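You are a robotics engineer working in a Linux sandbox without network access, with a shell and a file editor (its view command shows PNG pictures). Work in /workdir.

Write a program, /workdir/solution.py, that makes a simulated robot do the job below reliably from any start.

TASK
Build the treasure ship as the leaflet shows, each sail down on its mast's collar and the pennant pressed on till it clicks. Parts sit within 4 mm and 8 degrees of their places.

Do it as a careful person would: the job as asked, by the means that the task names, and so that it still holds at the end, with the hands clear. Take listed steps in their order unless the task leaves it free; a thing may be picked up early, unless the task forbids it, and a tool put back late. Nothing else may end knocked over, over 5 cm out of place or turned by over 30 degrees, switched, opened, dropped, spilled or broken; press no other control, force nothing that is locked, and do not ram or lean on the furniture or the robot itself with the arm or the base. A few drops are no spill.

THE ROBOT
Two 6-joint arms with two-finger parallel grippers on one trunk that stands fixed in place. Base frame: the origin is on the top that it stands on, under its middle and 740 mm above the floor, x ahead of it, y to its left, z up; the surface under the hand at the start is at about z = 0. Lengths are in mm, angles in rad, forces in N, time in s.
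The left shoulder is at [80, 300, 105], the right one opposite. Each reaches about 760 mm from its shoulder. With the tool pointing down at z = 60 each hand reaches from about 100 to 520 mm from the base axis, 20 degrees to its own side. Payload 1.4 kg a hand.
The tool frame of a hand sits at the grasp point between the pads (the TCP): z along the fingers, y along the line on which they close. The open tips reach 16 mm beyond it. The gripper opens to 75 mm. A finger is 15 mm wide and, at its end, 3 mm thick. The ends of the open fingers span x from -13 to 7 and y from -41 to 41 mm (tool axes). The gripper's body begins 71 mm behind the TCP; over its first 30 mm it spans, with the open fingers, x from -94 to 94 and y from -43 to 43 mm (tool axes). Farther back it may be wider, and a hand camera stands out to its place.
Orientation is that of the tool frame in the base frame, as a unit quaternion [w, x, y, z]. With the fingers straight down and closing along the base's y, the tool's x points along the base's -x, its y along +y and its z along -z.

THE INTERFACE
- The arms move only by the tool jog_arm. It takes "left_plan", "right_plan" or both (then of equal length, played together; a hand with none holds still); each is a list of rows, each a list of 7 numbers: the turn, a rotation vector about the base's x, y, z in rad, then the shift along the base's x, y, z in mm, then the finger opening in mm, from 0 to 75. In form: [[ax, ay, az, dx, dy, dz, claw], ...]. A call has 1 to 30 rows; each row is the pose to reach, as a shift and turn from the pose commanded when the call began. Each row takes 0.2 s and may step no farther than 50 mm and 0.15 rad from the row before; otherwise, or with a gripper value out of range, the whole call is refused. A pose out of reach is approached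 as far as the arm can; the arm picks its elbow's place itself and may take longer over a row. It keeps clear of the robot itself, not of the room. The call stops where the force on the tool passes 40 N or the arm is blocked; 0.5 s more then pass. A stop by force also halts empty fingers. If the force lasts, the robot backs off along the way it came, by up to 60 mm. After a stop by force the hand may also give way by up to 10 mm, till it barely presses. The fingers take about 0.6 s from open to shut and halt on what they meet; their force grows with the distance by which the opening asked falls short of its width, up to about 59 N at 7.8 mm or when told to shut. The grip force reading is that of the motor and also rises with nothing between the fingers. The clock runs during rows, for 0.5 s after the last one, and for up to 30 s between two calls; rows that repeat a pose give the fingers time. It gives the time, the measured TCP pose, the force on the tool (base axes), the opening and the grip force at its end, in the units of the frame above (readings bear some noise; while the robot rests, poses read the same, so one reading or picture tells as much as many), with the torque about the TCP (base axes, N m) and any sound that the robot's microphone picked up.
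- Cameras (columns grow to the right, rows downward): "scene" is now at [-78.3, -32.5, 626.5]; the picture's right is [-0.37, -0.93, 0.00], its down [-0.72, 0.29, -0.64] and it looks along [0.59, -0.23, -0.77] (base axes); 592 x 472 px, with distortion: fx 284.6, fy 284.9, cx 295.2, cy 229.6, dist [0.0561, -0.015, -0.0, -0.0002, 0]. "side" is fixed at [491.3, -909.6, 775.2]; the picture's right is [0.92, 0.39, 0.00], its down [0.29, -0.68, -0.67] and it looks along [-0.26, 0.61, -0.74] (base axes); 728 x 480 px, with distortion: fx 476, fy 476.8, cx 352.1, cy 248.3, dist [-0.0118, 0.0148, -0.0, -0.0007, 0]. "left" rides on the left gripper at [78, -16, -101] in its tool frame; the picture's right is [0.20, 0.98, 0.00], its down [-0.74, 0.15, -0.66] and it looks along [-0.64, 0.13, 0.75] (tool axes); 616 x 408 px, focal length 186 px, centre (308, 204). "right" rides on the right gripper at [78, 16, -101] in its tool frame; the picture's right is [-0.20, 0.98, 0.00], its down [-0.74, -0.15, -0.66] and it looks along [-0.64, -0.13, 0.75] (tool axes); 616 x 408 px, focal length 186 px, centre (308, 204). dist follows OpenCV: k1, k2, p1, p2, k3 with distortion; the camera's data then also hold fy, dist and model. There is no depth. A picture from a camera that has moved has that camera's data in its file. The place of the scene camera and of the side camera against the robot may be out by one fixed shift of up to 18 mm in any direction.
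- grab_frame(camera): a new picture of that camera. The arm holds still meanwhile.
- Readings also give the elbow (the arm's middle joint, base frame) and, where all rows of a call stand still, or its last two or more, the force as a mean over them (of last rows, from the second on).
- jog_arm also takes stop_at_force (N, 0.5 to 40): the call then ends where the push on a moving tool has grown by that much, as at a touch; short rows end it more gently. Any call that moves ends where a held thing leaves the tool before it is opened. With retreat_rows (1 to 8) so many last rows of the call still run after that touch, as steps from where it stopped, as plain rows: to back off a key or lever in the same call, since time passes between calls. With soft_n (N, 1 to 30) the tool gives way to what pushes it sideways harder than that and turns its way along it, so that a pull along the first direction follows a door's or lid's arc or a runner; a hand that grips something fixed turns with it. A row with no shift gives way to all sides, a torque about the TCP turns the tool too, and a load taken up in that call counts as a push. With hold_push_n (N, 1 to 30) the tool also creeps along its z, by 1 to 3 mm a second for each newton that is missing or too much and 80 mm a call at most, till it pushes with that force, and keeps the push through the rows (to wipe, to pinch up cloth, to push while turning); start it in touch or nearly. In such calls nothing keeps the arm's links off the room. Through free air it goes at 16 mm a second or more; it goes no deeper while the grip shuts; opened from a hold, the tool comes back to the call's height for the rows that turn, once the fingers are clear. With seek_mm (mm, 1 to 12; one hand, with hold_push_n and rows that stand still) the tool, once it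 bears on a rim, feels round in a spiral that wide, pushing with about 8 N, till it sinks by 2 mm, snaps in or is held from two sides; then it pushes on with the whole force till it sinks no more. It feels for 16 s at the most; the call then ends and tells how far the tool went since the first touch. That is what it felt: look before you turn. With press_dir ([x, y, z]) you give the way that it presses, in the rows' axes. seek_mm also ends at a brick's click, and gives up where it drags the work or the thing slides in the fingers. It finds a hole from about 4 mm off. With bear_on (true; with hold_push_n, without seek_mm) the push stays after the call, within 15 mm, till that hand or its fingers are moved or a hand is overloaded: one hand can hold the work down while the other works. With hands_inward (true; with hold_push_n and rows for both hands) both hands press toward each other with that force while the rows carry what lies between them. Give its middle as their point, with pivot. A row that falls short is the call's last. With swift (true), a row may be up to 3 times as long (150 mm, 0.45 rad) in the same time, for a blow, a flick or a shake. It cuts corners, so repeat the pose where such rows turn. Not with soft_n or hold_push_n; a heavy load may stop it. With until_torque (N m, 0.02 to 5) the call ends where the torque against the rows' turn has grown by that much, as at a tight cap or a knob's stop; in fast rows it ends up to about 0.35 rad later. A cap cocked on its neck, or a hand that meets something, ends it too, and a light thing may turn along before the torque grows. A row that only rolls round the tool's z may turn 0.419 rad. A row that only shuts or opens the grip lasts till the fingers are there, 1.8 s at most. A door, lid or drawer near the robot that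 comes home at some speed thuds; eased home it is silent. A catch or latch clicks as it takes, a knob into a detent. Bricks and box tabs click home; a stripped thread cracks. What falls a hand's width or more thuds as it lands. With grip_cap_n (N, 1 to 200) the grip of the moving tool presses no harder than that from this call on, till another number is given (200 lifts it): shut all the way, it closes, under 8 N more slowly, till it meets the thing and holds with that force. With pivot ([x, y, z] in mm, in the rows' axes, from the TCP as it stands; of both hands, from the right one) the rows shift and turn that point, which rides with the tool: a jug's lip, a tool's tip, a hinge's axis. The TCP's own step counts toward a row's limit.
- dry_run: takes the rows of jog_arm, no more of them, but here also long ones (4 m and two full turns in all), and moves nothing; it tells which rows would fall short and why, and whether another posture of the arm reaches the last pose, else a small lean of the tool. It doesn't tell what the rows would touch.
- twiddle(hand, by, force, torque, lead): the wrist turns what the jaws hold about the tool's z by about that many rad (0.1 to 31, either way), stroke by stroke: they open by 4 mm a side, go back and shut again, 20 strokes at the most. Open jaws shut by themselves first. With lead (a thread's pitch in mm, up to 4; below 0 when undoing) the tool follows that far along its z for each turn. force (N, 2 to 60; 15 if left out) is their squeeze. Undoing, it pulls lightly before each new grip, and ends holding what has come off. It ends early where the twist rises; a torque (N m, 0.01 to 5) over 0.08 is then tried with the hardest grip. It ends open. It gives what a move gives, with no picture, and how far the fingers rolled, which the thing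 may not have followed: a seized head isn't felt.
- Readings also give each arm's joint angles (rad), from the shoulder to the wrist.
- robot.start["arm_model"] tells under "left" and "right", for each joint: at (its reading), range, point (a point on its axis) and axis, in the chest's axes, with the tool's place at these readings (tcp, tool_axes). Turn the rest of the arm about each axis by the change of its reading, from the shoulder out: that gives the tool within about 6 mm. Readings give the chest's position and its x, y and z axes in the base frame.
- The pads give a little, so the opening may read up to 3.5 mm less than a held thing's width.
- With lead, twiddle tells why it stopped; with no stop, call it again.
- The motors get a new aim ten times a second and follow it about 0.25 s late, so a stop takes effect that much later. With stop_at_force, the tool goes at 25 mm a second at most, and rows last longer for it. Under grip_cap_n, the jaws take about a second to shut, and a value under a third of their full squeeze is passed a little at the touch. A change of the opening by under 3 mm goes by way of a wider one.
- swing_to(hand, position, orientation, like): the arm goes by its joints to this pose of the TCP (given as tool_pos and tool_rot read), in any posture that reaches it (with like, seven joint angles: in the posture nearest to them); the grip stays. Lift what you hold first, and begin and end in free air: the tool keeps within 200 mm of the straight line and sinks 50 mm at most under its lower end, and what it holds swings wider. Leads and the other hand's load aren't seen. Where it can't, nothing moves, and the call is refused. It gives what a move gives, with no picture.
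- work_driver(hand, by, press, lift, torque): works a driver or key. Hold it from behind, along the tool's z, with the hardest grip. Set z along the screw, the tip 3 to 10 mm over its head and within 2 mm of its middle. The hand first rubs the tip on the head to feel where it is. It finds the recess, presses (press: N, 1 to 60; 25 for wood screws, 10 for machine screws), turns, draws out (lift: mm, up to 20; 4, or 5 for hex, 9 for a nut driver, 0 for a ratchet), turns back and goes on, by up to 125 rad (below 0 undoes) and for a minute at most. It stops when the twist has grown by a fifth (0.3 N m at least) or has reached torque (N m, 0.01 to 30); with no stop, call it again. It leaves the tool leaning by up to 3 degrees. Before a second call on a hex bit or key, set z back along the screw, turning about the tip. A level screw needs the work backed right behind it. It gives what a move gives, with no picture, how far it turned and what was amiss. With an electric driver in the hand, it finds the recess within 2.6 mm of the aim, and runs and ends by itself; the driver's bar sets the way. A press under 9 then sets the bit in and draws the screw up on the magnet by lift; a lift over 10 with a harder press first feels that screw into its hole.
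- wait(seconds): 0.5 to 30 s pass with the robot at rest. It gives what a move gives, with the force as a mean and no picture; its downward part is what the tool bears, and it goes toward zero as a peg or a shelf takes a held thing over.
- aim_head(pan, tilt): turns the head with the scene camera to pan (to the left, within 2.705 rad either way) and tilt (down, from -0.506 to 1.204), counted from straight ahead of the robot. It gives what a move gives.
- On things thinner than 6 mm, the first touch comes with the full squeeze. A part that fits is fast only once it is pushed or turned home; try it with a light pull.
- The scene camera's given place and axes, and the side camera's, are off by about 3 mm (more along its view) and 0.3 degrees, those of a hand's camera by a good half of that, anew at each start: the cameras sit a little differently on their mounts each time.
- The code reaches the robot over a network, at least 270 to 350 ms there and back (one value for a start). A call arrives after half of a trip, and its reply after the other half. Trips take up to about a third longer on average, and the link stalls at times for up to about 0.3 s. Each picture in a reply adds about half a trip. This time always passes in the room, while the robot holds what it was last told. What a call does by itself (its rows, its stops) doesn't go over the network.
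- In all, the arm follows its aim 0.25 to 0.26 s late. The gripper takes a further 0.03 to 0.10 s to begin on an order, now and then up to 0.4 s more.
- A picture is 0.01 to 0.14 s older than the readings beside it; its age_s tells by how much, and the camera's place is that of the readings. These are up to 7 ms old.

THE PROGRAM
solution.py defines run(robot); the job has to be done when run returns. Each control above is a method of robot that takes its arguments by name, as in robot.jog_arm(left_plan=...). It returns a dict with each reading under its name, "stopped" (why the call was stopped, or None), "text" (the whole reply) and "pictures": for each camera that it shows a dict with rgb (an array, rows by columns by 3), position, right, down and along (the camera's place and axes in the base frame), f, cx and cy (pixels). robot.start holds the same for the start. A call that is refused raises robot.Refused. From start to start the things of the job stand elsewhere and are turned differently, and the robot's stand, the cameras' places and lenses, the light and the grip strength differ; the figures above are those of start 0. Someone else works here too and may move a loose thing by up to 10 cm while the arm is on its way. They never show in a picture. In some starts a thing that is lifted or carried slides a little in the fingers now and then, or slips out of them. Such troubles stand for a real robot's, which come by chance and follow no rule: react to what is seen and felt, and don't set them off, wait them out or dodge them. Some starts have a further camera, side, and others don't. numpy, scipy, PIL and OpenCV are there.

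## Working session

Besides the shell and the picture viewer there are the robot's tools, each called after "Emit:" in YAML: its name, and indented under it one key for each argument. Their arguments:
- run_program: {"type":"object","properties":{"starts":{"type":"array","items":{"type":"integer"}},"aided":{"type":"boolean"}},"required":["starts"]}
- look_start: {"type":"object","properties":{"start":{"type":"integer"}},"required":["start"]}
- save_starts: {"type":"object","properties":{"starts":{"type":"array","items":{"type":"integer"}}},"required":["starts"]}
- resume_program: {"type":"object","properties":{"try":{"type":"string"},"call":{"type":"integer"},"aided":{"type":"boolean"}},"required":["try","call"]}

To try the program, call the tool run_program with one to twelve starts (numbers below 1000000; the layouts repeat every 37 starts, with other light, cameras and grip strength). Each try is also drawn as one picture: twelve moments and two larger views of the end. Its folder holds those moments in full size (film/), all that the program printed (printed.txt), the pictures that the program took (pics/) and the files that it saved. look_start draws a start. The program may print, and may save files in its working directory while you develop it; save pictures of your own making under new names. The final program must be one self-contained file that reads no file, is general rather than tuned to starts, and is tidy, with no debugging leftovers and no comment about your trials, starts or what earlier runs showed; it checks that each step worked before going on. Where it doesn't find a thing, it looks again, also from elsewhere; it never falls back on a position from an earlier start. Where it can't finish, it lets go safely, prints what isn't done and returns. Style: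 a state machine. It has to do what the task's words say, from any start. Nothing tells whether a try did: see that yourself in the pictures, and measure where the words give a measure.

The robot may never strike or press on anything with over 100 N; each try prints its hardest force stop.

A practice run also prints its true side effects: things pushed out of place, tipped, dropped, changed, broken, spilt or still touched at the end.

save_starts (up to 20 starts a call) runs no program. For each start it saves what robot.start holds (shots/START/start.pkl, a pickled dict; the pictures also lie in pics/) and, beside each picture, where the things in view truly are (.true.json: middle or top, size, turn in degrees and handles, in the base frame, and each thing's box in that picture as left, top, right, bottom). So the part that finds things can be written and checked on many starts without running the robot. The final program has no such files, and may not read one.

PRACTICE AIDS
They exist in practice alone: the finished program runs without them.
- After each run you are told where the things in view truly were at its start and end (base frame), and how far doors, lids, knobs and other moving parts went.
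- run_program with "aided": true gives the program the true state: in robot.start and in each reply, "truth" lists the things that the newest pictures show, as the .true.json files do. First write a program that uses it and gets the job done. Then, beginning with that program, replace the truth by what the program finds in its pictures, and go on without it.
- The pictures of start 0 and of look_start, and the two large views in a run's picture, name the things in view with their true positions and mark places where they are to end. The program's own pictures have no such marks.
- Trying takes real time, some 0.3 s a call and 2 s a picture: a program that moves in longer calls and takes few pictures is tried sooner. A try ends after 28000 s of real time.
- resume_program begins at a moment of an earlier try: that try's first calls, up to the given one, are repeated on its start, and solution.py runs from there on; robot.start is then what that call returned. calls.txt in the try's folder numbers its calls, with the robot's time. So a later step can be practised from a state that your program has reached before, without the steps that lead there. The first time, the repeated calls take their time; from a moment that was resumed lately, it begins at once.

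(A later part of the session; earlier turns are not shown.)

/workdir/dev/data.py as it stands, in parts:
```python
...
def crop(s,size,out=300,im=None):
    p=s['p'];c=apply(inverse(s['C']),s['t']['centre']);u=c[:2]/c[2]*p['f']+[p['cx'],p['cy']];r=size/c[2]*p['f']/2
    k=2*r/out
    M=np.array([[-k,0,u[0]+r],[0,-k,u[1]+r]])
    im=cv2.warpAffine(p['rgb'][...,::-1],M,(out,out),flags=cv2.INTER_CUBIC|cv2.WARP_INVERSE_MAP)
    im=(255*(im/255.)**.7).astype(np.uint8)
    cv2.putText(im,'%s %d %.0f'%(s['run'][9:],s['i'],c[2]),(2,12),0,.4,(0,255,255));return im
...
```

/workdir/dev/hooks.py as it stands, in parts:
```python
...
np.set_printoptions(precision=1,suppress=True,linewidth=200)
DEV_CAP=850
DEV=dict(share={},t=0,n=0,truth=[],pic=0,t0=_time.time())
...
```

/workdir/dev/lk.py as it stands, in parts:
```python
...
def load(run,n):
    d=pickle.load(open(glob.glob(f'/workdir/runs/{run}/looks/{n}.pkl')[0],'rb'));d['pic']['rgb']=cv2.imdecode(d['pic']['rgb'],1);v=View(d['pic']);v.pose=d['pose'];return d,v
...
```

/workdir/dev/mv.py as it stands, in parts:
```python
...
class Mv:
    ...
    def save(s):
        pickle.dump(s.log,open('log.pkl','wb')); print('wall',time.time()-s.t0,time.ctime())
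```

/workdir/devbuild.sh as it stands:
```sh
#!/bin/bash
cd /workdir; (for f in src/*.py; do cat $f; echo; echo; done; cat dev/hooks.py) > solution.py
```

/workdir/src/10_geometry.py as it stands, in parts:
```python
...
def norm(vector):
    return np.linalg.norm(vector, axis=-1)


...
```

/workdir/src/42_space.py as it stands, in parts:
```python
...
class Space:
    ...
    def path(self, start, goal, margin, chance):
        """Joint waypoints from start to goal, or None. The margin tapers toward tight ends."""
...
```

Emit:
run_program:
  starts: [272,263,289,293,295,266,291,265,276,278,282,283]

```text
start 272: the program ran to its end; ended at 1471 s after 554 calls; force stops 0; side effects: none; picture: runs/035_start272/film.png
truly, at the start (base frame, mm): ship hull middle [232.0, 23.0, 29.0], turned -117.0 degrees; short mast middle [425.0, -198.0, 81.0], turned -89.0 degrees; small sail middle [315.0, -468.0, 37.0], turned 77.0 degrees; tall mast middle [427.0, -268.0, 108.0], turned -89.0 degrees; large sail middle [347.0, -232.0, 58.0], turned -89.0 degrees; short mast middle [428.0, -338.0, 81.0], turned -89.0 degrees; small sail middle [57.0, -111.0, 37.0], turned 26.0 degrees; ship cabin middle [388.0, -51.0, 14.0], turned 129.0 degrees; cabin roof middle [157.0, 404.0, 13.0], turned -178.0 degrees; treasure chest middle [388.0, 51.0, 15.0], turned 51.0 degrees; barrel middle [63.0, 177.0, 15.0], turned -159.0 degrees; barrel middle [305.0, 265.0, 23.0], turned -127.0 degrees; rudder middle [395.0, 383.0, 36.0], turned -90.0 degrees; masthead pennant middle [307.0, -195.0, 21.0], turned -114.0 degrees; ship rigging tray middle [342.0, -269.0, 13.0], turned -89.0 degrees; ship cargo tray middle [325.0, 325.0, 12.0], turned -90.0 degrees
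truly, at the end (base frame, mm): ship hull middle [232.0, 23.0, 29.0], turned -117.0 degrees; short mast middle [190.0, -60.0, 89.0], turned -42.0 degrees; small sail middle [200.0, -45.0, 119.0], turned -116.0 degrees; tall mast middle [224.0, 6.0, 116.0], turned -28.0 degrees; large sail middle [237.0, 31.0, 149.0], turned -115.0 degrees; short mast middle [282.0, 118.0, 89.0], turned -71.0 degrees; small sail middle [291.0, 133.0, 119.0], turned -117.0 degrees; ship cabin middle [263.0, 84.0, 54.0], turned 63.0 degrees; cabin roof middle [263.0, 84.0, 74.0], turned 63.0 degrees; treasure chest middle [238.0, 35.0, 45.0], turned -117.0 degrees; barrel middle [185.0, -16.0, 49.0], turned 87.0 degrees; barrel middle [229.0, -32.0, 48.0], turned -51.0 degrees; rudder middle [297.0, 149.0, 34.0], turned -117.0 degrees; masthead pennant middle [232.0, 19.0, 219.0], turned -117.0 degrees; ship cargo tray middle [325.0, 325.0, 12.0], turned -90.0 degrees; ship rigging tray middle [342.0, -269.0, 13.0], turned -89.0 degrees
check: the barrel isn't seen where it should be
Not done: starboard barrel

start 263: the program ran to its end; ended at 1861 s after 755 calls; force stops 0; side effects: none; picture: runs/035_start263/film.png
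truly, at the start (base frame, mm): ship hull middle [342.0, 8.0, 29.0], turned -102.0 degrees; short mast middle [410.0, -215.0, 81.0], turned -90.0 degrees; small sail middle [211.0, -118.0, 37.0], turned -9.0 degrees; tall mast middle [410.0, -285.0, 108.0], turned -90.0 degrees; large sail middle [331.0, -248.0, 58.0], turned -90.0 degrees; short mast middle [410.0, -355.0, 81.0], turned -90.0 degrees; small sail middle [533.0, -437.0, 37.0], turned -174.0 degrees; ship cabin middle [219.0, 86.0, 14.0], turned -174.0 degrees; cabin roof middle [546.0, 319.0, 13.0], turned -79.0 degrees; treasure chest middle [235.0, 7.0, 15.0], turned 172.0 degrees; barrel middle [139.0, 204.0, 15.0], turned -55.0 degrees; barrel middle [234.0, 333.0, 23.0], turned -134.0 degrees; rudder middle [395.0, 383.0, 36.0], turned -90.0 degrees; masthead pennant middle [133.0, -262.0, 13.0], turned 111.0 degrees; ship rigging tray middle [325.0, -285.0, 13.0], turned -90.0 degrees; ship cargo tray middle [325.0, 325.0, 12.0], turned -90.0 degrees
truly, at the end (base frame, mm): ship hull middle [342.0, 8.0, 29.0], turned -102.0 degrees; short mast middle [365.0, 113.0, 89.0], turned -57.0 degrees; small sail middle [370.0, 130.0, 118.0], turned -100.0 degrees; tall mast middle [339.0, -11.0, 116.0], turned -42.0 degrees; large sail middle [346.0, 17.0, 149.0], turned -103.0 degrees; short mast middle [323.0, -84.0, 89.0], turned -41.0 degrees; small sail middle [328.0, -67.0, 119.0], turned -101.0 degrees; ship cabin middle [356.0, 75.0, 54.0], turned -102.0 degrees; cabin roof middle [356.0, 75.0, 74.0], turned -102.0 degrees; treasure chest middle [345.0, 21.0, 45.0], turned 78.0 degrees; barrel middle [351.0, -49.0, 45.0], turned 141.0 degrees; barrel middle [311.0, -41.0, 45.0], turned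 -176.0 degrees; rudder middle [371.0, 146.0, 34.0], turned -102.0 degrees; masthead pennant middle [343.0, 4.0, 219.0], turned -104.0 degrees; ship cargo tray middle [325.0, 325.0, 12.0], turned -90.0 degrees; ship rigging tray middle [325.0, -285.0, 13.0], turned -90.0 degrees
fetch: the barrel isn't seen where it should be
fit: the port barrel doesn't go in
The ship is built.

start 289: the program ran to its end; ended at 1219 s after 481 calls; force stops 0; side effects: none; picture: runs/035_start289/film.png
truly, at the start (base frame, mm): ship hull middle [322.0, -174.0, 29.0], turned -21.0 degrees; short mast middle [410.0, -415.0, 81.0], turned -90.0 degrees; small sail middle [575.0, -526.0, 37.0], turned -118.0 degrees; tall mast middle [410.0, -485.0, 108.0], turned -76.0 degrees; large sail middle [331.0, -448.0, 58.0], turned -90.0 degrees; short mast middle [410.0, -555.0, 81.0], turned -90.0 degrees; small sail middle [276.0, -583.0, 45.0], turned 17.0 degrees; ship cabin middle [317.0, 80.0, 22.0], turned 161.0 degrees; cabin roof middle [98.0, 47.0, 13.0], turned 79.0 degrees; treasure chest middle [337.0, 206.0, 23.0], turned 172.0 degrees; barrel middle [241.0, -47.0, 15.0], turned 46.0 degrees; barrel middle [288.0, -37.0, 15.0], turned -157.0 degrees; rudder middle [395.0, 183.0, 36.0], turned -90.0 degrees; masthead pennant middle [375.0, -299.0, 13.0], turned 2.0 degrees; ship cargo tray middle [325.0, 125.0, 12.0], turned -90.0 degrees; ship rigging tray middle [325.0, -485.0, 13.0], turned -90.0 degrees
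truly, at the end (base frame, mm): ship hull middle [322.0, -174.0, 29.0], turned -21.0 degrees; short mast middle [222.0, -136.0, 89.0], turned 7.0 degrees; small sail middle [394.0, -198.0, 119.0], turned -21.0 degrees; tall mast middle [339.0, -180.0, 116.0], turned -25.0 degrees; large sail middle [313.0, -170.0, 149.0], turned -19.0 degrees; short mast middle [409.0, -206.0, 89.0], turned 99.0 degrees; small sail middle [207.0, -127.0, 119.0], turned -22.0 degrees; ship cabin middle [258.0, -149.0, 54.0], turned 159.0 degrees; cabin roof middle [258.0, -149.0, 74.0], turned 159.0 degrees; treasure chest middle [309.0, -170.0, 45.0], turned 159.0 degrees; barrel middle [366.0, -212.0, 45.0], turned -125.0 degrees; barrel middle [379.0, -174.0, 45.0], turned -43.0 degrees; rudder middle [190.0, -124.0, 34.0], turned -21.0 degrees; masthead pennant middle [326.0, -174.0, 219.0], turned -22.0 degrees; ship rigging tray middle [325.0, -485.0, 13.0], turned -90.0 degrees; ship cargo tray middle [325.0, 125.0, 12.0], turned -90.0 degrees
The ship is built.

start 293: the program ran to its end; ended at 1402 s after 579 calls; force stops 0; side effects: none; picture: runs/035_start293/film.png
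truly, at the start (base frame, mm): ship hull middle [331.0, -88.0, 29.0], turned 178.0 degrees; short mast middle [359.0, -397.0, 81.0], turned -77.0 degrees; small sail middle [249.0, -281.0, 37.0], turned -87.0 degrees; tall mast middle [375.0, -465.0, 108.0], turned -77.0 degrees; large sail middle [290.0, -448.0, 58.0], turned -77.0 degrees; short mast middle [392.0, -533.0, 81.0], turned -77.0 degrees; small sail middle [318.0, -563.0, 45.0], turned -101.0 degrees; ship cabin middle [138.0, -42.0, 14.0], turned 60.0 degrees; cabin roof middle [544.0, 211.0, 13.0], turned -15.0 degrees; treasure chest middle [132.0, 165.0, 15.0], turned 113.0 degrees; barrel middle [328.0, 115.0, 23.0], turned -49.0 degrees; barrel middle [243.0, 206.0, 23.0], turned -26.0 degrees; rudder middle [395.0, 183.0, 36.0], turned -90.0 degrees; masthead pennant middle [626.0, -533.0, 13.0], turned -123.0 degrees; ship rigging tray middle [293.0, -485.0, 13.0], turned -77.0 degrees; ship cargo tray middle [325.0, 125.0, 12.0], turned -90.0 degrees
truly, at the end (base frame, mm): ship hull middle [331.0, -88.0, 29.0], turned 178.0 degrees; short mast middle [438.0, -92.0, 89.0], turned 73.0 degrees; small sail middle [255.0, -88.0, 119.0], turned 178.0 degrees; tall mast middle [312.0, -88.0, 116.0], turned 2.0 degrees; large sail middle [340.0, -91.0, 149.0], turned 178.0 degrees; short mast middle [238.0, -86.0, 89.0], turned 25.0 degrees; small sail middle [456.0, -95.0, 119.0], turned 178.0 degrees; ship cabin middle [400.0, -90.0, 54.0], turned -2.0 degrees; cabin roof middle [399.0, -90.0, 74.0], turned -2.0 degrees; treasure chest middle [345.0, -89.0, 45.0], turned -2.0 degrees; barrel middle [276.0, -106.0, 45.0], turned -66.0 degrees; barrel middle [277.0, -66.0, 45.0], turned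 -43.0 degrees; rudder middle [472.0, -92.0, 34.0], turned 178.0 degrees; masthead pennant middle [327.0, -89.0, 219.0], turned 180.0 degrees; ship rigging tray middle [293.0, -485.0, 13.0], turned -77.0 degrees; ship cargo tray middle [326.0, 125.0, 12.0], turned -90.0 degrees
The ship is built.

start 295: the program ran to its end; ended at 1524 s after 627 calls; force stops 0; side effects: none; picture: runs/035_start295/film.png
truly, at the start (base frame, mm): ship hull middle [350.0, -45.0, 29.0], turned -96.0 degrees; short mast middle [410.0, -265.0, 81.0], turned -90.0 degrees; small sail middle [207.0, -82.0, 37.0], turned 114.0 degrees; tall mast middle [413.0, -335.0, 108.0], turned -90.0 degrees; large sail middle [331.0, -298.0, 58.0], turned -90.0 degrees; short mast middle [410.0, -405.0, 81.0], turned -90.0 degrees; small sail middle [274.0, -511.0, 37.0], turned 40.0 degrees; ship cabin middle [174.0, 30.0, 14.0], turned 12.0 degrees; cabin roof middle [66.0, 171.0, 13.0], turned 109.0 degrees; treasure chest middle [253.0, 93.0, 15.0], turned -6.0 degrees; barrel middle [579.0, 236.0, 15.0], turned 73.0 degrees; barrel middle [352.0, 381.0, 23.0], turned 3.0 degrees; rudder middle [395.0, 333.0, 36.0], turned -90.0 degrees; masthead pennant middle [195.0, -314.0, 17.0], turned 153.0 degrees; ship rigging tray middle [325.0, -335.0, 13.0], turned -90.0 degrees; ship cargo tray middle [325.0, 275.0, 12.0], turned -90.0 degrees
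truly, at the end (base frame, mm): ship hull middle [350.0, -45.0, 29.0], turned -96.0 degrees; short mast middle [341.0, -137.0, 89.0], turned -17.0 degrees; small sail middle [365.0, 80.0, 118.0], turned -92.0 degrees; tall mast middle [347.0, -62.0, 116.0], turned -49.0 degrees; large sail middle [348.0, -34.0, 149.0], turned -91.0 degrees; short mast middle [362.0, 62.0, 89.0], turned -52.0 degrees; small sail middle [346.0, -120.0, 119.0], turned -101.0 degrees; ship cabin middle [357.0, 24.0, 54.0], turned 83.0 degrees; cabin roof middle [357.0, 24.0, 74.0], turned -97.0 degrees; treasure chest middle [351.0, -31.0, 45.0], turned 84.0 degrees; barrel middle [324.0, -97.0, 45.0], turned 52.0 degrees; barrel middle [364.0, -101.0, 45.0], turned -3.0 degrees; rudder middle [365.0, 96.0, 34.0], turned -96.0 degrees; masthead pennant middle [348.0, -46.0, 219.0], turned -98.0 degrees; ship cargo tray middle [325.0, 275.0, 12.0], turned -90.0 degrees; ship rigging tray middle [325.0, -335.0, 13.0], turned -90.0 degrees
The ship is built.

start 266: the program ran to its end; ended at 1564 s after 629 calls; force stops 0; side effects: none; picture: runs/035_start266/film.png
truly, at the start (base frame, mm): ship hull middle [338.0, 31.0, 29.0], turned -89.0 degrees; short mast middle [424.0, -215.0, 81.0], turned -91.0 degrees; small sail middle [162.0, -272.0, 37.0], turned -76.0 degrees; tall mast middle [423.0, -285.0, 108.0], turned -91.0 degrees; large sail middle [345.0, -247.0, 58.0], turned -91.0 degrees; short mast middle [422.0, -355.0, 81.0], turned -91.0 degrees; small sail middle [111.0, -123.0, 37.0], turned -128.0 degrees; ship cabin middle [152.0, 259.0, 14.0], turned 125.0 degrees; cabin roof middle [182.0, 106.0, 13.0], turned -97.0 degrees; treasure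 chest middle [244.0, 164.0, 15.0], turned 95.0 degrees; barrel middle [143.0, 369.0, 15.0], turned 157.0 degrees; barrel middle [265.0, -87.0, 15.0], turned -116.0 degrees; rudder middle [405.0, 393.0, 36.0], turned -96.0 degrees; masthead pennant middle [236.0, -237.0, 21.0], turned -10.0 degrees; ship rigging tray middle [338.0, -284.0, 13.0], turned -91.0 degrees; ship cargo tray middle [329.0, 343.0, 12.0], turned -96.0 degrees
truly, at the end (base frame, mm): ship hull middle [338.0, 31.0, 29.0], turned -89.0 degrees; short mast middle [338.0, 139.0, 89.0], turned -45.0 degrees; small sail middle [343.0, -45.0, 119.0], turned -93.0 degrees; tall mast middle [340.0, 14.0, 116.0], turned -44.0 degrees; large sail middle [342.0, 42.0, 149.0], turned -91.0 degrees; short mast middle [341.0, -62.0, 89.0], turned -40.0 degrees; small sail middle [339.0, 156.0, 118.0], turned -88.0 degrees; ship cabin middle [338.0, 100.0, 54.0], turned 91.0 degrees; cabin roof middle [338.0, 100.0, 74.0], turned -89.0 degrees; treasure chest middle [338.0, 45.0, 45.0], turned 90.0 degrees; barrel middle [319.0, -23.0, 45.0], turned 38.0 degrees; barrel middle [359.0, -23.0, 45.0], turned -130.0 degrees; rudder middle [337.0, 172.0, 34.0], turned -89.0 degrees; masthead pennant middle [341.0, 30.0, 219.0], turned -88.0 degrees; ship cargo tray middle [329.0, 343.0, 12.0], turned -96.0 degrees; ship rigging tray middle [338.0, -284.0, 13.0], turned -91.0 degrees
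fetch: the pennant isn't seen where it should be
The ship is built.

start 291: the program ran to its end; ended at 1646 s after 598 calls; force stops 0; side effects: none; picture: runs/035_start291/film.png
truly, at the start (base frame, mm): ship hull middle [217.0, -19.0, 29.0], turned -154.0 degrees; short mast middle [410.0, -265.0, 81.0], turned -90.0 degrees; small sail middle [226.0, -280.0, 45.0], turned -114.0 degrees; tall mast middle [410.0, -335.0, 108.0], turned -90.0 degrees; large sail middle [331.0, -298.0, 58.0], turned -90.0 degrees; short mast middle [410.0, -405.0, 81.0], turned -90.0 degrees; small sail middle [167.0, -170.0, 37.0], turned -135.0 degrees; ship cabin middle [412.0, 56.0, 14.0], turned 113.0 degrees; cabin roof middle [258.0, 358.0, 21.0], turned 79.0 degrees; treasure chest middle [601.0, 247.0, 15.0], turned 142.0 degrees; barrel middle [216.0, 206.0, 23.0], turned 57.0 degrees; barrel middle [217.0, 295.0, 23.0], turned 92.0 degrees; rudder middle [374.0, 309.0, 36.0], turned -102.0 degrees; masthead pennant middle [348.0, -552.0, 13.0], turned 154.0 degrees; ship rigging tray middle [325.0, -335.0, 13.0], turned -90.0 degrees; ship cargo tray middle [293.0, 268.0, 12.0], turned -102.0 degrees
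truly, at the end (base frame, mm): ship hull middle [217.0, -19.0, 29.0], turned -154.0 degrees; short mast middle [313.0, 28.0, 89.0], turned -10.0 degrees; small sail middle [151.0, -54.0, 118.0], turned -152.0 degrees; tall mast middle [201.0, -29.0, 116.0], turned -37.0 degrees; large sail middle [226.0, -17.0, 149.0], turned -153.0 degrees; short mast middle [134.0, -61.0, 89.0], turned -49.0 degrees; small sail middle [330.0, 33.0, 119.0], turned -155.0 degrees; ship cabin middle [279.0, 11.0, 54.0], turned -154.0 degrees; cabin roof middle [279.0, 11.0, 74.0], turned 26.0 degrees; treasure chest middle [229.0, -13.0, 45.0], turned -153.0 degrees; barrel middle [177.0, -61.0, 45.0], turned 23.0 degrees; barrel middle [159.0, -26.0, 45.0], turned -165.0 degrees; rudder middle [343.0, 44.0, 34.0], turned -154.0 degrees; masthead pennant middle [214.0, -23.0, 219.0], turned -152.0 degrees; ship cargo tray middle [293.0, 267.0, 12.0], turned -102.0 degrees; ship rigging tray middle [325.0, -335.0, 13.0], turned -90.0 degrees
The ship is built.

start 265: the program ran to its end; ended at 1495 s after 569 calls; force stops 0; side effects: none; picture: runs/035_start265/film.png
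truly, at the start (base frame, mm): ship hull middle [301.0, 215.0, 29.0], turned 82.0 degrees; short mast middle [417.0, -16.0, 81.0], turned -90.0 degrees; small sail middle [434.0, 100.0, 37.0], turned -89.0 degrees; tall mast middle [418.0, -86.0, 108.0], turned -90.0 degrees; large sail middle [339.0, -50.0, 58.0], turned -90.0 degrees; short mast middle [418.0, -156.0, 81.0], turned -90.0 degrees; small sail middle [154.0, -86.0, 37.0], turned 87.0 degrees; ship cabin middle [248.0, 625.0, 22.0], turned 116.0 degrees; cabin roof middle [77.0, 442.0, 13.0], turned 55.0 degrees; treasure chest middle [430.0, 468.0, 23.0], turned 13.0 degrees; barrel middle [454.0, 335.0, 15.0], turned -125.0 degrees; barrel middle [173.0, 255.0, 15.0], turned 123.0 degrees; rudder middle [403.0, 593.0, 36.0], turned -92.0 degrees; masthead pennant middle [103.0, 86.0, 13.0], turned -27.0 degrees; treasure ship leaflet middle [586.0, 200.0, 133.0], turned -91.0 degrees; ship rigging tray middle [333.0, -87.0, 13.0], turned -90.0 degrees
truly, at the end (base frame, mm): ship hull middle [301.0, 215.0, 29.0], turned 82.0 degrees; short mast middle [313.0, 307.0, 89.0], turned -82.0 degrees; small sail middle [279.0, 92.0, 119.0], turned 79.0 degrees; tall mast middle [303.0, 232.0, 116.0], turned -83.0 degrees; large sail middle [297.0, 204.0, 149.0], turned 81.0 degrees; short mast middle [285.0, 109.0, 89.0], turned -112.0 degrees; small sail middle [307.0, 290.0, 118.0], turned 78.0 degrees; ship cabin middle [292.0, 146.0, 54.0], turned 82.0 degrees; cabin roof middle [292.0, 146.0, 74.0], turned 82.0 degrees; treasure chest middle [299.0, 201.0, 45.0], turned -98.0 degrees; barrel middle [289.0, 271.0, 45.0], turned 153.0 degrees; barrel middle [328.0, 266.0, 45.0], turned 101.0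 degrees; rudder middle [281.0, 75.0, 34.0], turned 82.0 degrees; masthead pennant middle [298.0, 216.0, 219.0], turned 78.0 degrees; ship cargo tray middle [332.0, 537.0, 12.0], turned -92.0 degrees; ship rigging tray middle [333.0, -87.0, 13.0], turned -90.0 degrees
The ship is built.

start 276: the program ran to its end; ended at 1729 s after 733 calls; force stops 0; side effects: none; picture: runs/035_start276/film.png
truly, at the start (base frame, mm): ship hull middle [246.0, -78.0, 29.0], turned 118.0 degrees; short mast middle [410.0, -315.0, 81.0], turned -90.0 degrees; small sail middle [517.0, -337.0, 37.0], turned 31.0 degrees; tall mast middle [410.0, -385.0, 108.0], turned -89.0 degrees; large sail middle [331.0, -348.0, 58.0], turned -90.0 degrees; short mast middle [410.0, -455.0, 81.0], turned -90.0 degrees; small sail middle [456.0, -186.0, 37.0], turned -71.0 degrees; ship cabin middle [356.0, 273.0, 22.0], turned -48.0 degrees; cabin roof middle [328.0, 174.0, 21.0], turned -48.0 degrees; treasure chest middle [445.0, -66.0, 15.0], turned -154.0 degrees; barrel middle [413.0, -12.0, 15.0], turned 135.0 degrees; barrel middle [159.0, 235.0, 15.0], turned -176.0 degrees; rudder middle [412.0, 279.0, 36.0], turned -93.0 degrees; masthead pennant middle [582.0, -393.0, 13.0], turned -121.0 degrees; ship cargo tray middle [339.0, 225.0, 12.0], turned -93.0 degrees; ship rigging tray middle [325.0, -385.0, 13.0], turned -90.0 degrees
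truly, at the end (base frame, mm): ship hull middle [246.0, -78.0, 29.0], turned 118.0 degrees; short mast middle [296.0, -173.0, 89.0], turned -56.0 degrees; small sail middle [208.0, -12.0, 119.0], turned 117.0 degrees; tall mast middle [237.0, -62.0, 116.0], turned -11.0 degrees; large sail middle [248.0, -88.0, 149.0], turned 117.0 degrees; short mast middle [202.0, 4.0, 89.0], turned -26.0 degrees; small sail middle [303.0, -188.0, 119.0], turned 118.0 degrees; ship cabin middle [278.0, -139.0, 54.0], turned -61.0 degrees; cabin roof middle [278.0, -139.0, 74.0], turned -61.0 degrees; treasure chest middle [253.0, -90.0, 45.0], turned -62.0 degrees; barrel middle [203.0, -40.0, 45.0], turned 117.0 degrees; barrel middle [238.0, -21.0, 45.0], turned -147.0 degrees; rudder middle [313.0, -203.0, 34.0], turned 118.0 degrees; masthead pennant middle [243.0, -77.0, 219.0], turned 118.0 degrees; ship cargo tray middle [339.0, 225.0, 12.0], turned -93.0 degrees; ship rigging tray middle [325.0, -385.0, 13.0], turned -90.0 degrees
fetch: the rudder isn't seen where it should be
fetch: the rudder isn't seen where it should be
fetch: the rudder isn't seen where it should be
fetch: the right arm fell short
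fetch: the rudder isn't seen where it should be
The ship is built.

start 278: the program ran to its end; ended at 1402 s after 567 calls; force stops 0; side effects: none; picture: runs/035_start278/film.png
truly, at the start (base frame, mm): ship hull middle [361.0, -84.0, 29.0], turned -100.0 degrees; short mast middle [410.0, -315.0, 81.0], turned -90.0 degrees; small sail middle [452.0, -572.0, 37.0], turned 34.0 degrees; tall mast middle [410.0, -385.0, 108.0], turned -90.0 degrees; large sail middle [331.0, -348.0, 58.0], turned -90.0 degrees; short mast middle [410.0, -455.0, 81.0], turned -90.0 degrees; small sail middle [210.0, -192.0, 37.0], turned -47.0 degrees; ship cabin middle [170.0, -103.0, 14.0], turned -123.0 degrees; cabin roof middle [333.0, 307.0, 21.0], turned 168.0 degrees; treasure chest middle [94.0, 89.0, 15.0], turned -72.0 degrees; barrel middle [496.0, 206.0, 15.0], turned 109.0 degrees; barrel middle [242.0, 330.0, 23.0], turned 50.0 degrees; rudder middle [395.0, 283.0, 36.0], turned -90.0 degrees; masthead pennant middle [242.0, -460.0, 21.0], turned -62.0 degrees; ship cargo tray middle [325.0, 225.0, 12.0], turned -90.0 degrees; ship rigging tray middle [325.0, -385.0, 13.0], turned -90.0 degrees
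truly, at the end (base frame, mm): ship hull middle [361.0, -84.0, 29.0], turned -100.0 degrees; short mast middle [380.0, 22.0, 89.0], turned -55.0 degrees; small sail middle [350.0, -158.0, 119.0], turned -97.0 degrees; tall mast middle [358.0, -102.0, 116.0], turned -40.0 degrees; large sail middle [364.0, -75.0, 149.0], turned -99.0 degrees; short mast middle [346.0, -175.0, 89.0], turned -55.0 degrees; small sail middle [385.0, 39.0, 119.0], turned -99.0 degrees; ship cabin middle [372.0, -16.0, 54.0], turned 79.0 degrees; cabin roof middle [372.0, -16.0, 74.0], turned 80.0 degrees; treasure chest middle [363.0, -70.0, 45.0], turned -100.0 degrees; barrel middle [371.0, -141.0, 45.0], turned 54.0 degrees; barrel middle [332.0, -134.0, 45.0], turned 69.0 degrees; rudder middle [385.0, 55.0, 34.0], turned -100.0 degrees; masthead pennant middle [360.0, -87.0, 219.0], turned -97.0 degrees; ship cargo tray middle [325.0, 225.0, 12.0], turned -90.0 degrees; ship rigging tray middle [325.0, -385.0, 13.0], turned -90.0 degrees
The ship is built.

start 282: the program ran to its end; ended at 1736 s after 664 calls; force stops 0; side effects: none; picture: runs/035_start282/film.png
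truly, at the start (base frame, mm): ship hull middle [332.0, -117.0, 29.0], turned -148.0 degrees; short mast middle [410.0, -315.0, 81.0], turned -90.0 degrees; small sail middle [155.0, -351.0, 37.0], turned 105.0 degrees; tall mast middle [410.0, -385.0, 108.0], turned -89.0 degrees; large sail middle [331.0, -348.0, 58.0], turned -90.0 degrees; short mast middle [410.0, -455.0, 81.0], turned -90.0 degrees; small sail middle [520.0, -335.0, 37.0], turned 148.0 degrees; ship cabin middle [143.0, -89.0, 14.0], turned 13.0 degrees; cabin roof middle [242.0, 296.0, 21.0], turned -146.0 degrees; treasure chest middle [558.0, 222.0, 15.0], turned 107.0 degrees; barrel middle [463.0, 189.0, 15.0], turned -20.0 degrees; barrel middle [323.0, 244.0, 23.0], turned -116.0 degrees; rudder middle [366.0, 274.0, 36.0], turned -89.0 degrees; masthead pennant middle [286.0, -433.0, 21.0], turned 123.0 degrees; ship cargo tray middle [297.0, 215.0, 12.0], turned -89.0 degrees; ship rigging tray middle [325.0, -385.0, 13.0], turned -90.0 degrees
truly, at the end (base frame, mm): ship hull middle [332.0, -117.0, 29.0], turned -148.0 degrees; short mast middle [254.0, -167.0, 89.0], turned -57.0 degrees; small sail middle [269.0, -159.0, 119.0], turned -147.0 degrees; tall mast middle [317.0, -127.0, 116.0], turned -47.0 degrees; large sail middle [342.0, -112.0, 149.0], turned -145.0 degrees; short mast middle [424.0, -61.0, 89.0], turned -103.0 degrees; small sail middle [440.0, -55.0, 118.0], turned -152.0 degrees; ship cabin middle [391.0, -81.0, 54.0], turned -148.0 degrees; cabin roof middle [391.0, -80.0, 74.0], turned -148.0 degrees; treasure chest middle [344.0, -109.0, 45.0], turned 32.0 degrees; barrel middle [297.0, -163.0, 45.0], turned -76.0 degrees; barrel middle [276.0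, -129.0, 45.0], turned 172.0 degrees; rudder middle [452.0, -42.0, 34.0], turned -148.0 degrees; masthead pennant middle [331.0, -120.0, 219.0], turned -146.0 degrees; ship cargo tray middle [297.0, 215.0, 12.0], turned -89.0 degrees; ship rigging tray middle [325.0, -385.0, 13.0], turned -90.0 degrees
The ship is built.

start 283: the program ran to its end; ended at 1686 s after 730 calls; force stops 0; side effects: none; picture: runs/035_start283/film.png
truly, at the start (base frame, mm): ship hull middle [293.0, -153.0, 29.0], turned 145.0 degrees; short mast middle [410.0, -415.0, 81.0], turned -90.0 degrees; small sail middle [360.0, -315.0, 37.0], turned 131.0 degrees; tall mast middle [410.0, -485.0, 108.0], turned -90.0 degrees; large sail middle [331.0, -448.0, 58.0], turned -90.0 degrees; short mast middle [410.0, -555.0, 81.0], turned -90.0 degrees; small sail middle [278.0, -524.0, 45.0], turned -70.0 degrees; ship cabin middle [46.0, 129.0, 14.0], turned -167.0 degrees; cabin roof middle [434.0, 114.0, 21.0], turned -106.0 degrees; treasure chest middle [129.0, 13.0, 15.0], turned 165.0 degrees; barrel middle [258.0, 210.0, 23.0], turned -71.0 degrees; barrel middle [440.0, 303.0, 15.0], turned -52.0 degrees; rudder middle [400.0, 180.0, 36.0], turned -87.0 degrees; masthead pennant middle [529.0, -550.0, 13.0], turned 137.0 degrees; ship cargo tray middle [333.0, 118.0, 12.0], turned -87.0 degrees; ship rigging tray middle [325.0, -485.0, 13.0], turned -90.0 degrees
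truly, at the end (base frame, mm): ship hull middle [294.0, -153.0, 29.0], turned 145.0 degrees; short mast middle [381.0, -215.0, 89.0], turned -56.0 degrees; small sail middle [231.0, -111.0, 119.0], turned 145.0 degrees; tall mast middle [279.0, -143.0, 116.0], turned -14.0 degrees; large sail middle [300.0, -161.0, 149.0], turned 144.0 degrees; short mast middle [218.0, -100.0, 89.0], turned -8.0 degrees; small sail middle [395.0, -226.0, 119.0], turned 148.0 degrees; ship cabin middle [350.0, -192.0, 54.0], turned 145.0 degrees; cabin roof middle [350.0, -192.0, 74.0], turned 146.0 degrees; treasure chest middle [305.0, -161.0, 45.0], turned 144.0 degrees; barrel middle [261.0, -105.0, 45.0], turned -105.0 degrees; barrel middle [238.0, -138.0, 45.0], turned -117.0 degrees; rudder middle [410.0, -234.0, 34.0], turned 145.0 degrees; masthead pennant middle [291.0, -153.0, 219.0], turned 145.0 degrees; ship rigging tray middle [325.0, -485.0, 13.0], turned -90.0 degrees; ship cargo tray middle [333.0, 119.0, 12.0], turned -87.0 degrees
fit: the rudder doesn't go in
recover: the rudder doesn't go in
The ship is built.
```

View /workdir/runs/035_start272/film.png

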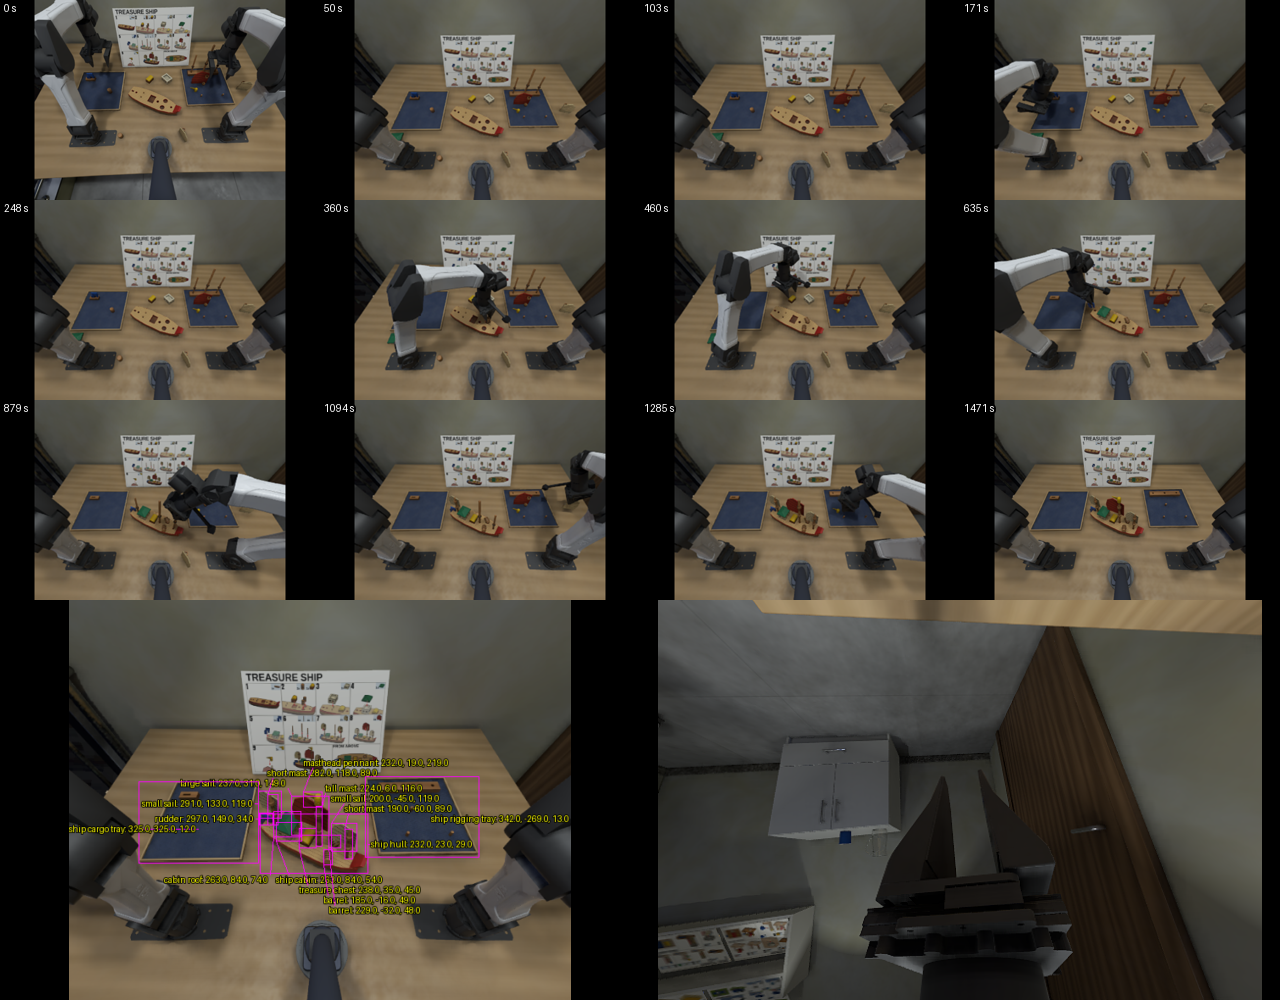

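```bash
cd /workdir; ls runs/035_start272 runs/035_start272/film; ls runs/035_start272/pics | grep png | wc -l; cat runs/035_start272/printed.txt; tail -5 runs/035_start272/calls.txt | cut -c1-200
```

```text
runs/035_start272:
calls.txt
film
film.png
pics
printed.txt
solution.py

runs/035_start272/film:
00_0s.png
01_50s.png
02_103s.png
03_171s.png
04_248s.png
05_360s.png
06_460s.png
07_635s.png
08_879s.png
09_1094s.png
10_1285s.png
11_1471s.png
215
check: the barrel isn't seen where it should be
Not done: starboard barrel
550 1460.0 s jog_arm
551 1460.5 s grab_frame
552 1463.8 s jog_arm
553 1464.2 s grab_frame
554 1471.3 s jog_arm
```

```bash
cd /workdir; cat > tmp/crop.py <<'E'
import sys,json,glob,os,numpy as np
from PIL import Image,ImageDraw
run=sys.argv[1]; P=np.array(eval(sys.argv[2]),float); R=float(sys.argv[3]); lo,hi=int(sys.argv[4]),int(sys.argv[5]); maxd=float(sys.argv[6]) if len(sys.argv)>6 else 330
tiles=[]
for f in sorted(glob.glob(f'/workdir/runs/{run}/pics/*.png')):
    n=int(os.path.basename(f)[:3])
    if not lo<=n<=hi: continue
    j=json.load(open(f[:-4]+'.json'))
    d=P-j['position']; z=d@j['along']
    if z<20 or np.linalg.norm(d)>maxd: continue
    F=j.get('f',j.get('fx'));u=j['cx']+F*(d@j['right'])/z; v=j['cy']+F*(d@j['down'])/z
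    im=Image.open(f).convert('RGB')
    if not(0<u<im.width and 0<v<im.height): continue
    r=F*R/z
    t=im.crop((int(u-r),int(v-r),int(u+r),int(v+r))).resize((200,200),Image.BICUBIC)
    t=Image.fromarray((255*(np.asarray(t)/255)**0.7).astype('uint8'))
    ImageDraw.Draw(t).text((2,2),os.path.basename(f)[:-4],fill='yellow');tiles.append(t)
if len(tiles)>42: tiles=[tiles[int(i)] for i in np.linspace(0,len(tiles)-1,42)]
W=7;out=Image.new('RGB',(200*W,200*((len(tiles)+W-1)//W)))
for i,t in enumerate(tiles): out.paste(t,(200*(i%W),200*(i//W)))
out.save('/workdir/tmp/a.png');print(len(tiles))
E
python tmp/crop.py 035_start272 "(207,-25,45)" 65 0 999
```

```text
42
```

View /workdir/tmp/a.png

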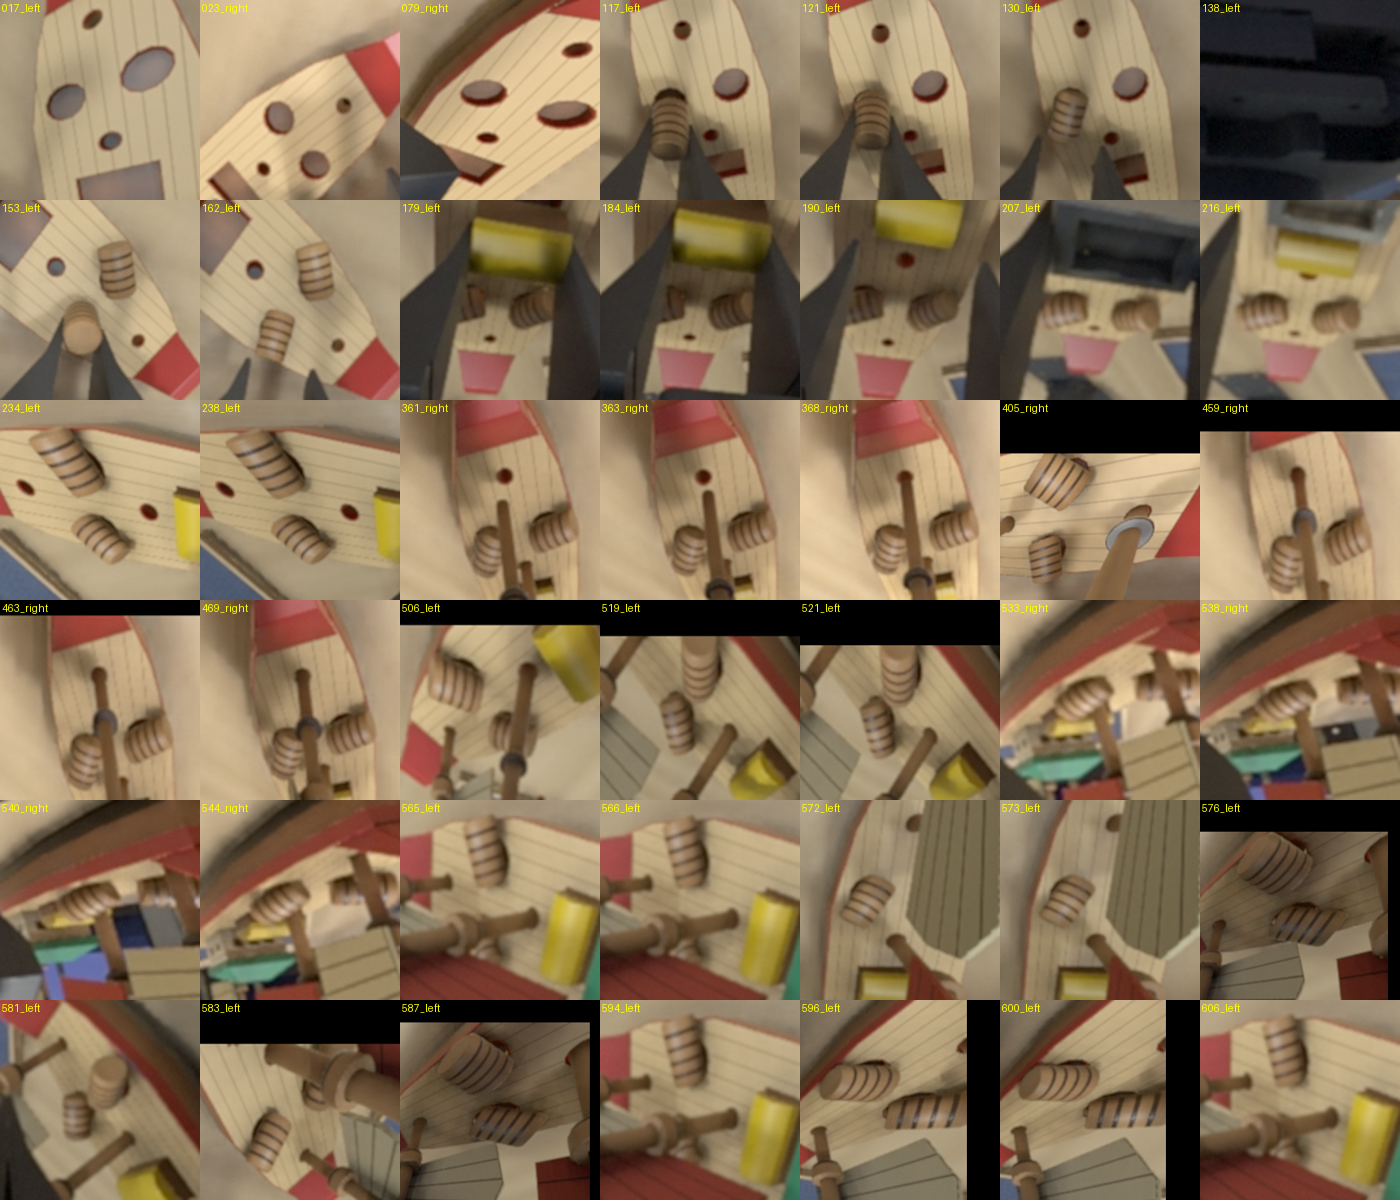

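```bash
cd /workdir; python tmp/crop.py 035_start272 "(207,-25,45)" 50 160 410 450
```

```text
19
```

View /workdir/tmp/a.png

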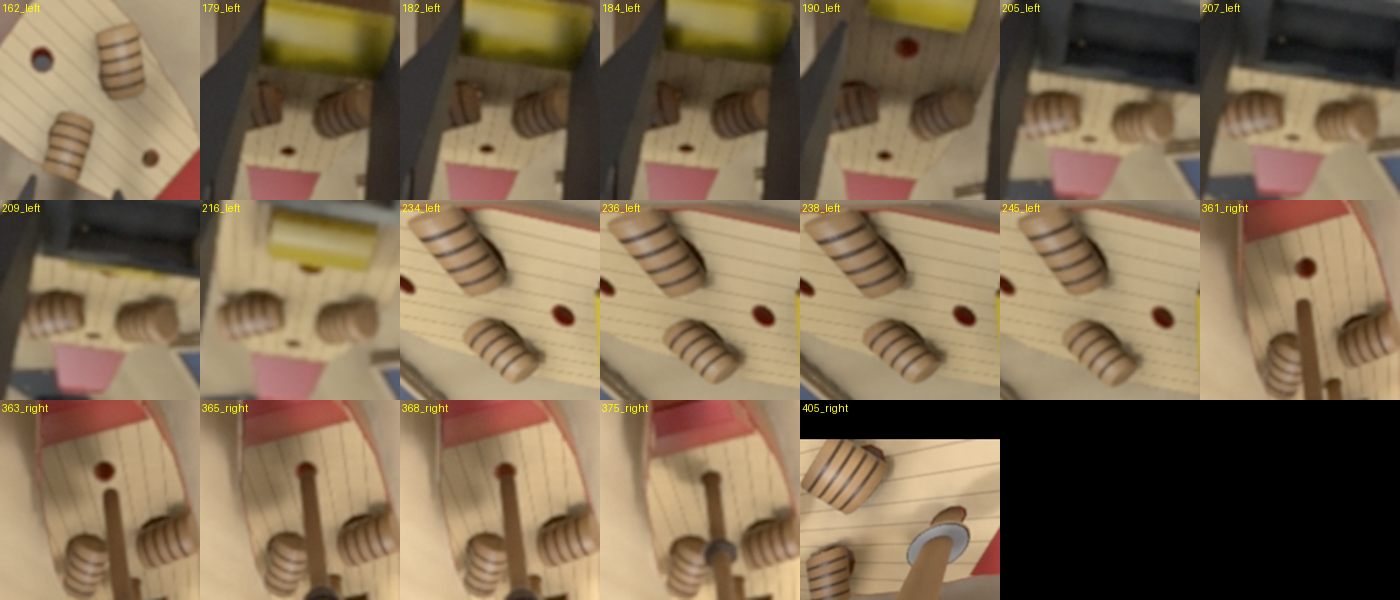

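```bash
cd /workdir; ./devbuild.sh; sed -i 's/^DEV_CAP=850/DEV_CAP=165/' solution.py; python -c "import solution"
```

```text
(no output)
```

Emit:
run_program:
  starts: [272]
  aided: true

```text
start 272: the program ran to its end; ended at 477 s after 167 calls; force stops 0; side effects: ship cabin is still touched; picture: runs/036_start272/film.png
truly, at the start (base frame, mm): ship hull middle [232.0, 23.0, 29.0], turned -117.0 degrees; short mast middle [425.0, -198.0, 81.0], turned -89.0 degrees; small sail middle [315.0, -468.0, 37.0], turned 77.0 degrees; tall mast middle [427.0, -268.0, 108.0], turned -89.0 degrees; large sail middle [347.0, -232.0, 58.0], turned -89.0 degrees; short mast middle [428.0, -338.0, 81.0], turned -89.0 degrees; small sail middle [57.0, -111.0, 37.0], turned 26.0 degrees; ship cabin middle [388.0, -51.0, 14.0], turned 129.0 degrees; cabin roof middle [157.0, 404.0, 13.0], turned -178.0 degrees; treasure chest middle [388.0, 51.0, 15.0], turned 51.0 degrees; barrel middle [63.0, 177.0, 15.0], turned -159.0 degrees; barrel middle [305.0, 265.0, 23.0], turned -127.0 degrees; rudder middle [395.0, 383.0, 36.0], turned -90.0 degrees; masthead pennant middle [307.0, -195.0, 21.0], turned -114.0 degrees; ship rigging tray middle [342.0, -269.0, 13.0], turned -89.0 degrees; ship cargo tray middle [325.0, 325.0, 12.0], turned -90.0 degrees
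truly, at the end (base frame, mm): ship hull middle [232.0, 23.0, 29.0], turned -117.0 degrees; short mast middle [425.0, -198.0, 81.0], turned -89.0 degrees; small sail middle [315.0, -468.0, 37.0], turned 77.0 degrees; tall mast middle [427.0, -268.0, 108.0], turned -89.0 degrees; large sail middle [347.0, -232.0, 58.0], turned -89.0 degrees; short mast middle [428.0, -338.0, 81.0], turned -89.0 degrees; small sail middle [57.0, -111.0, 37.0], turned 26.0 degrees; ship cabin middle [388.0, -50.0, 47.0], turned 129.0 degrees; cabin roof middle [157.0, 404.0, 13.0], turned -178.0 degrees; treasure chest middle [238.0, 35.0, 45.0], turned -117.0 degrees; barrel middle [190.0, -16.0, 45.0], turned 100.0 degrees; barrel middle [225.0, -34.0, 45.0], turned 11.0 degrees; rudder middle [395.0, 383.0, 36.0], turned -90.0 degrees; masthead pennant middle [307.0, -195.0, 21.0], turned -114.0 degrees; treasure ship leaflet middle [594.0, 15.0, 133.0], turned -89.0 degrees; ship rigging tray middle [342.0, -269.0, 13.0], turned -89.0 degrees
cut off: cap
```

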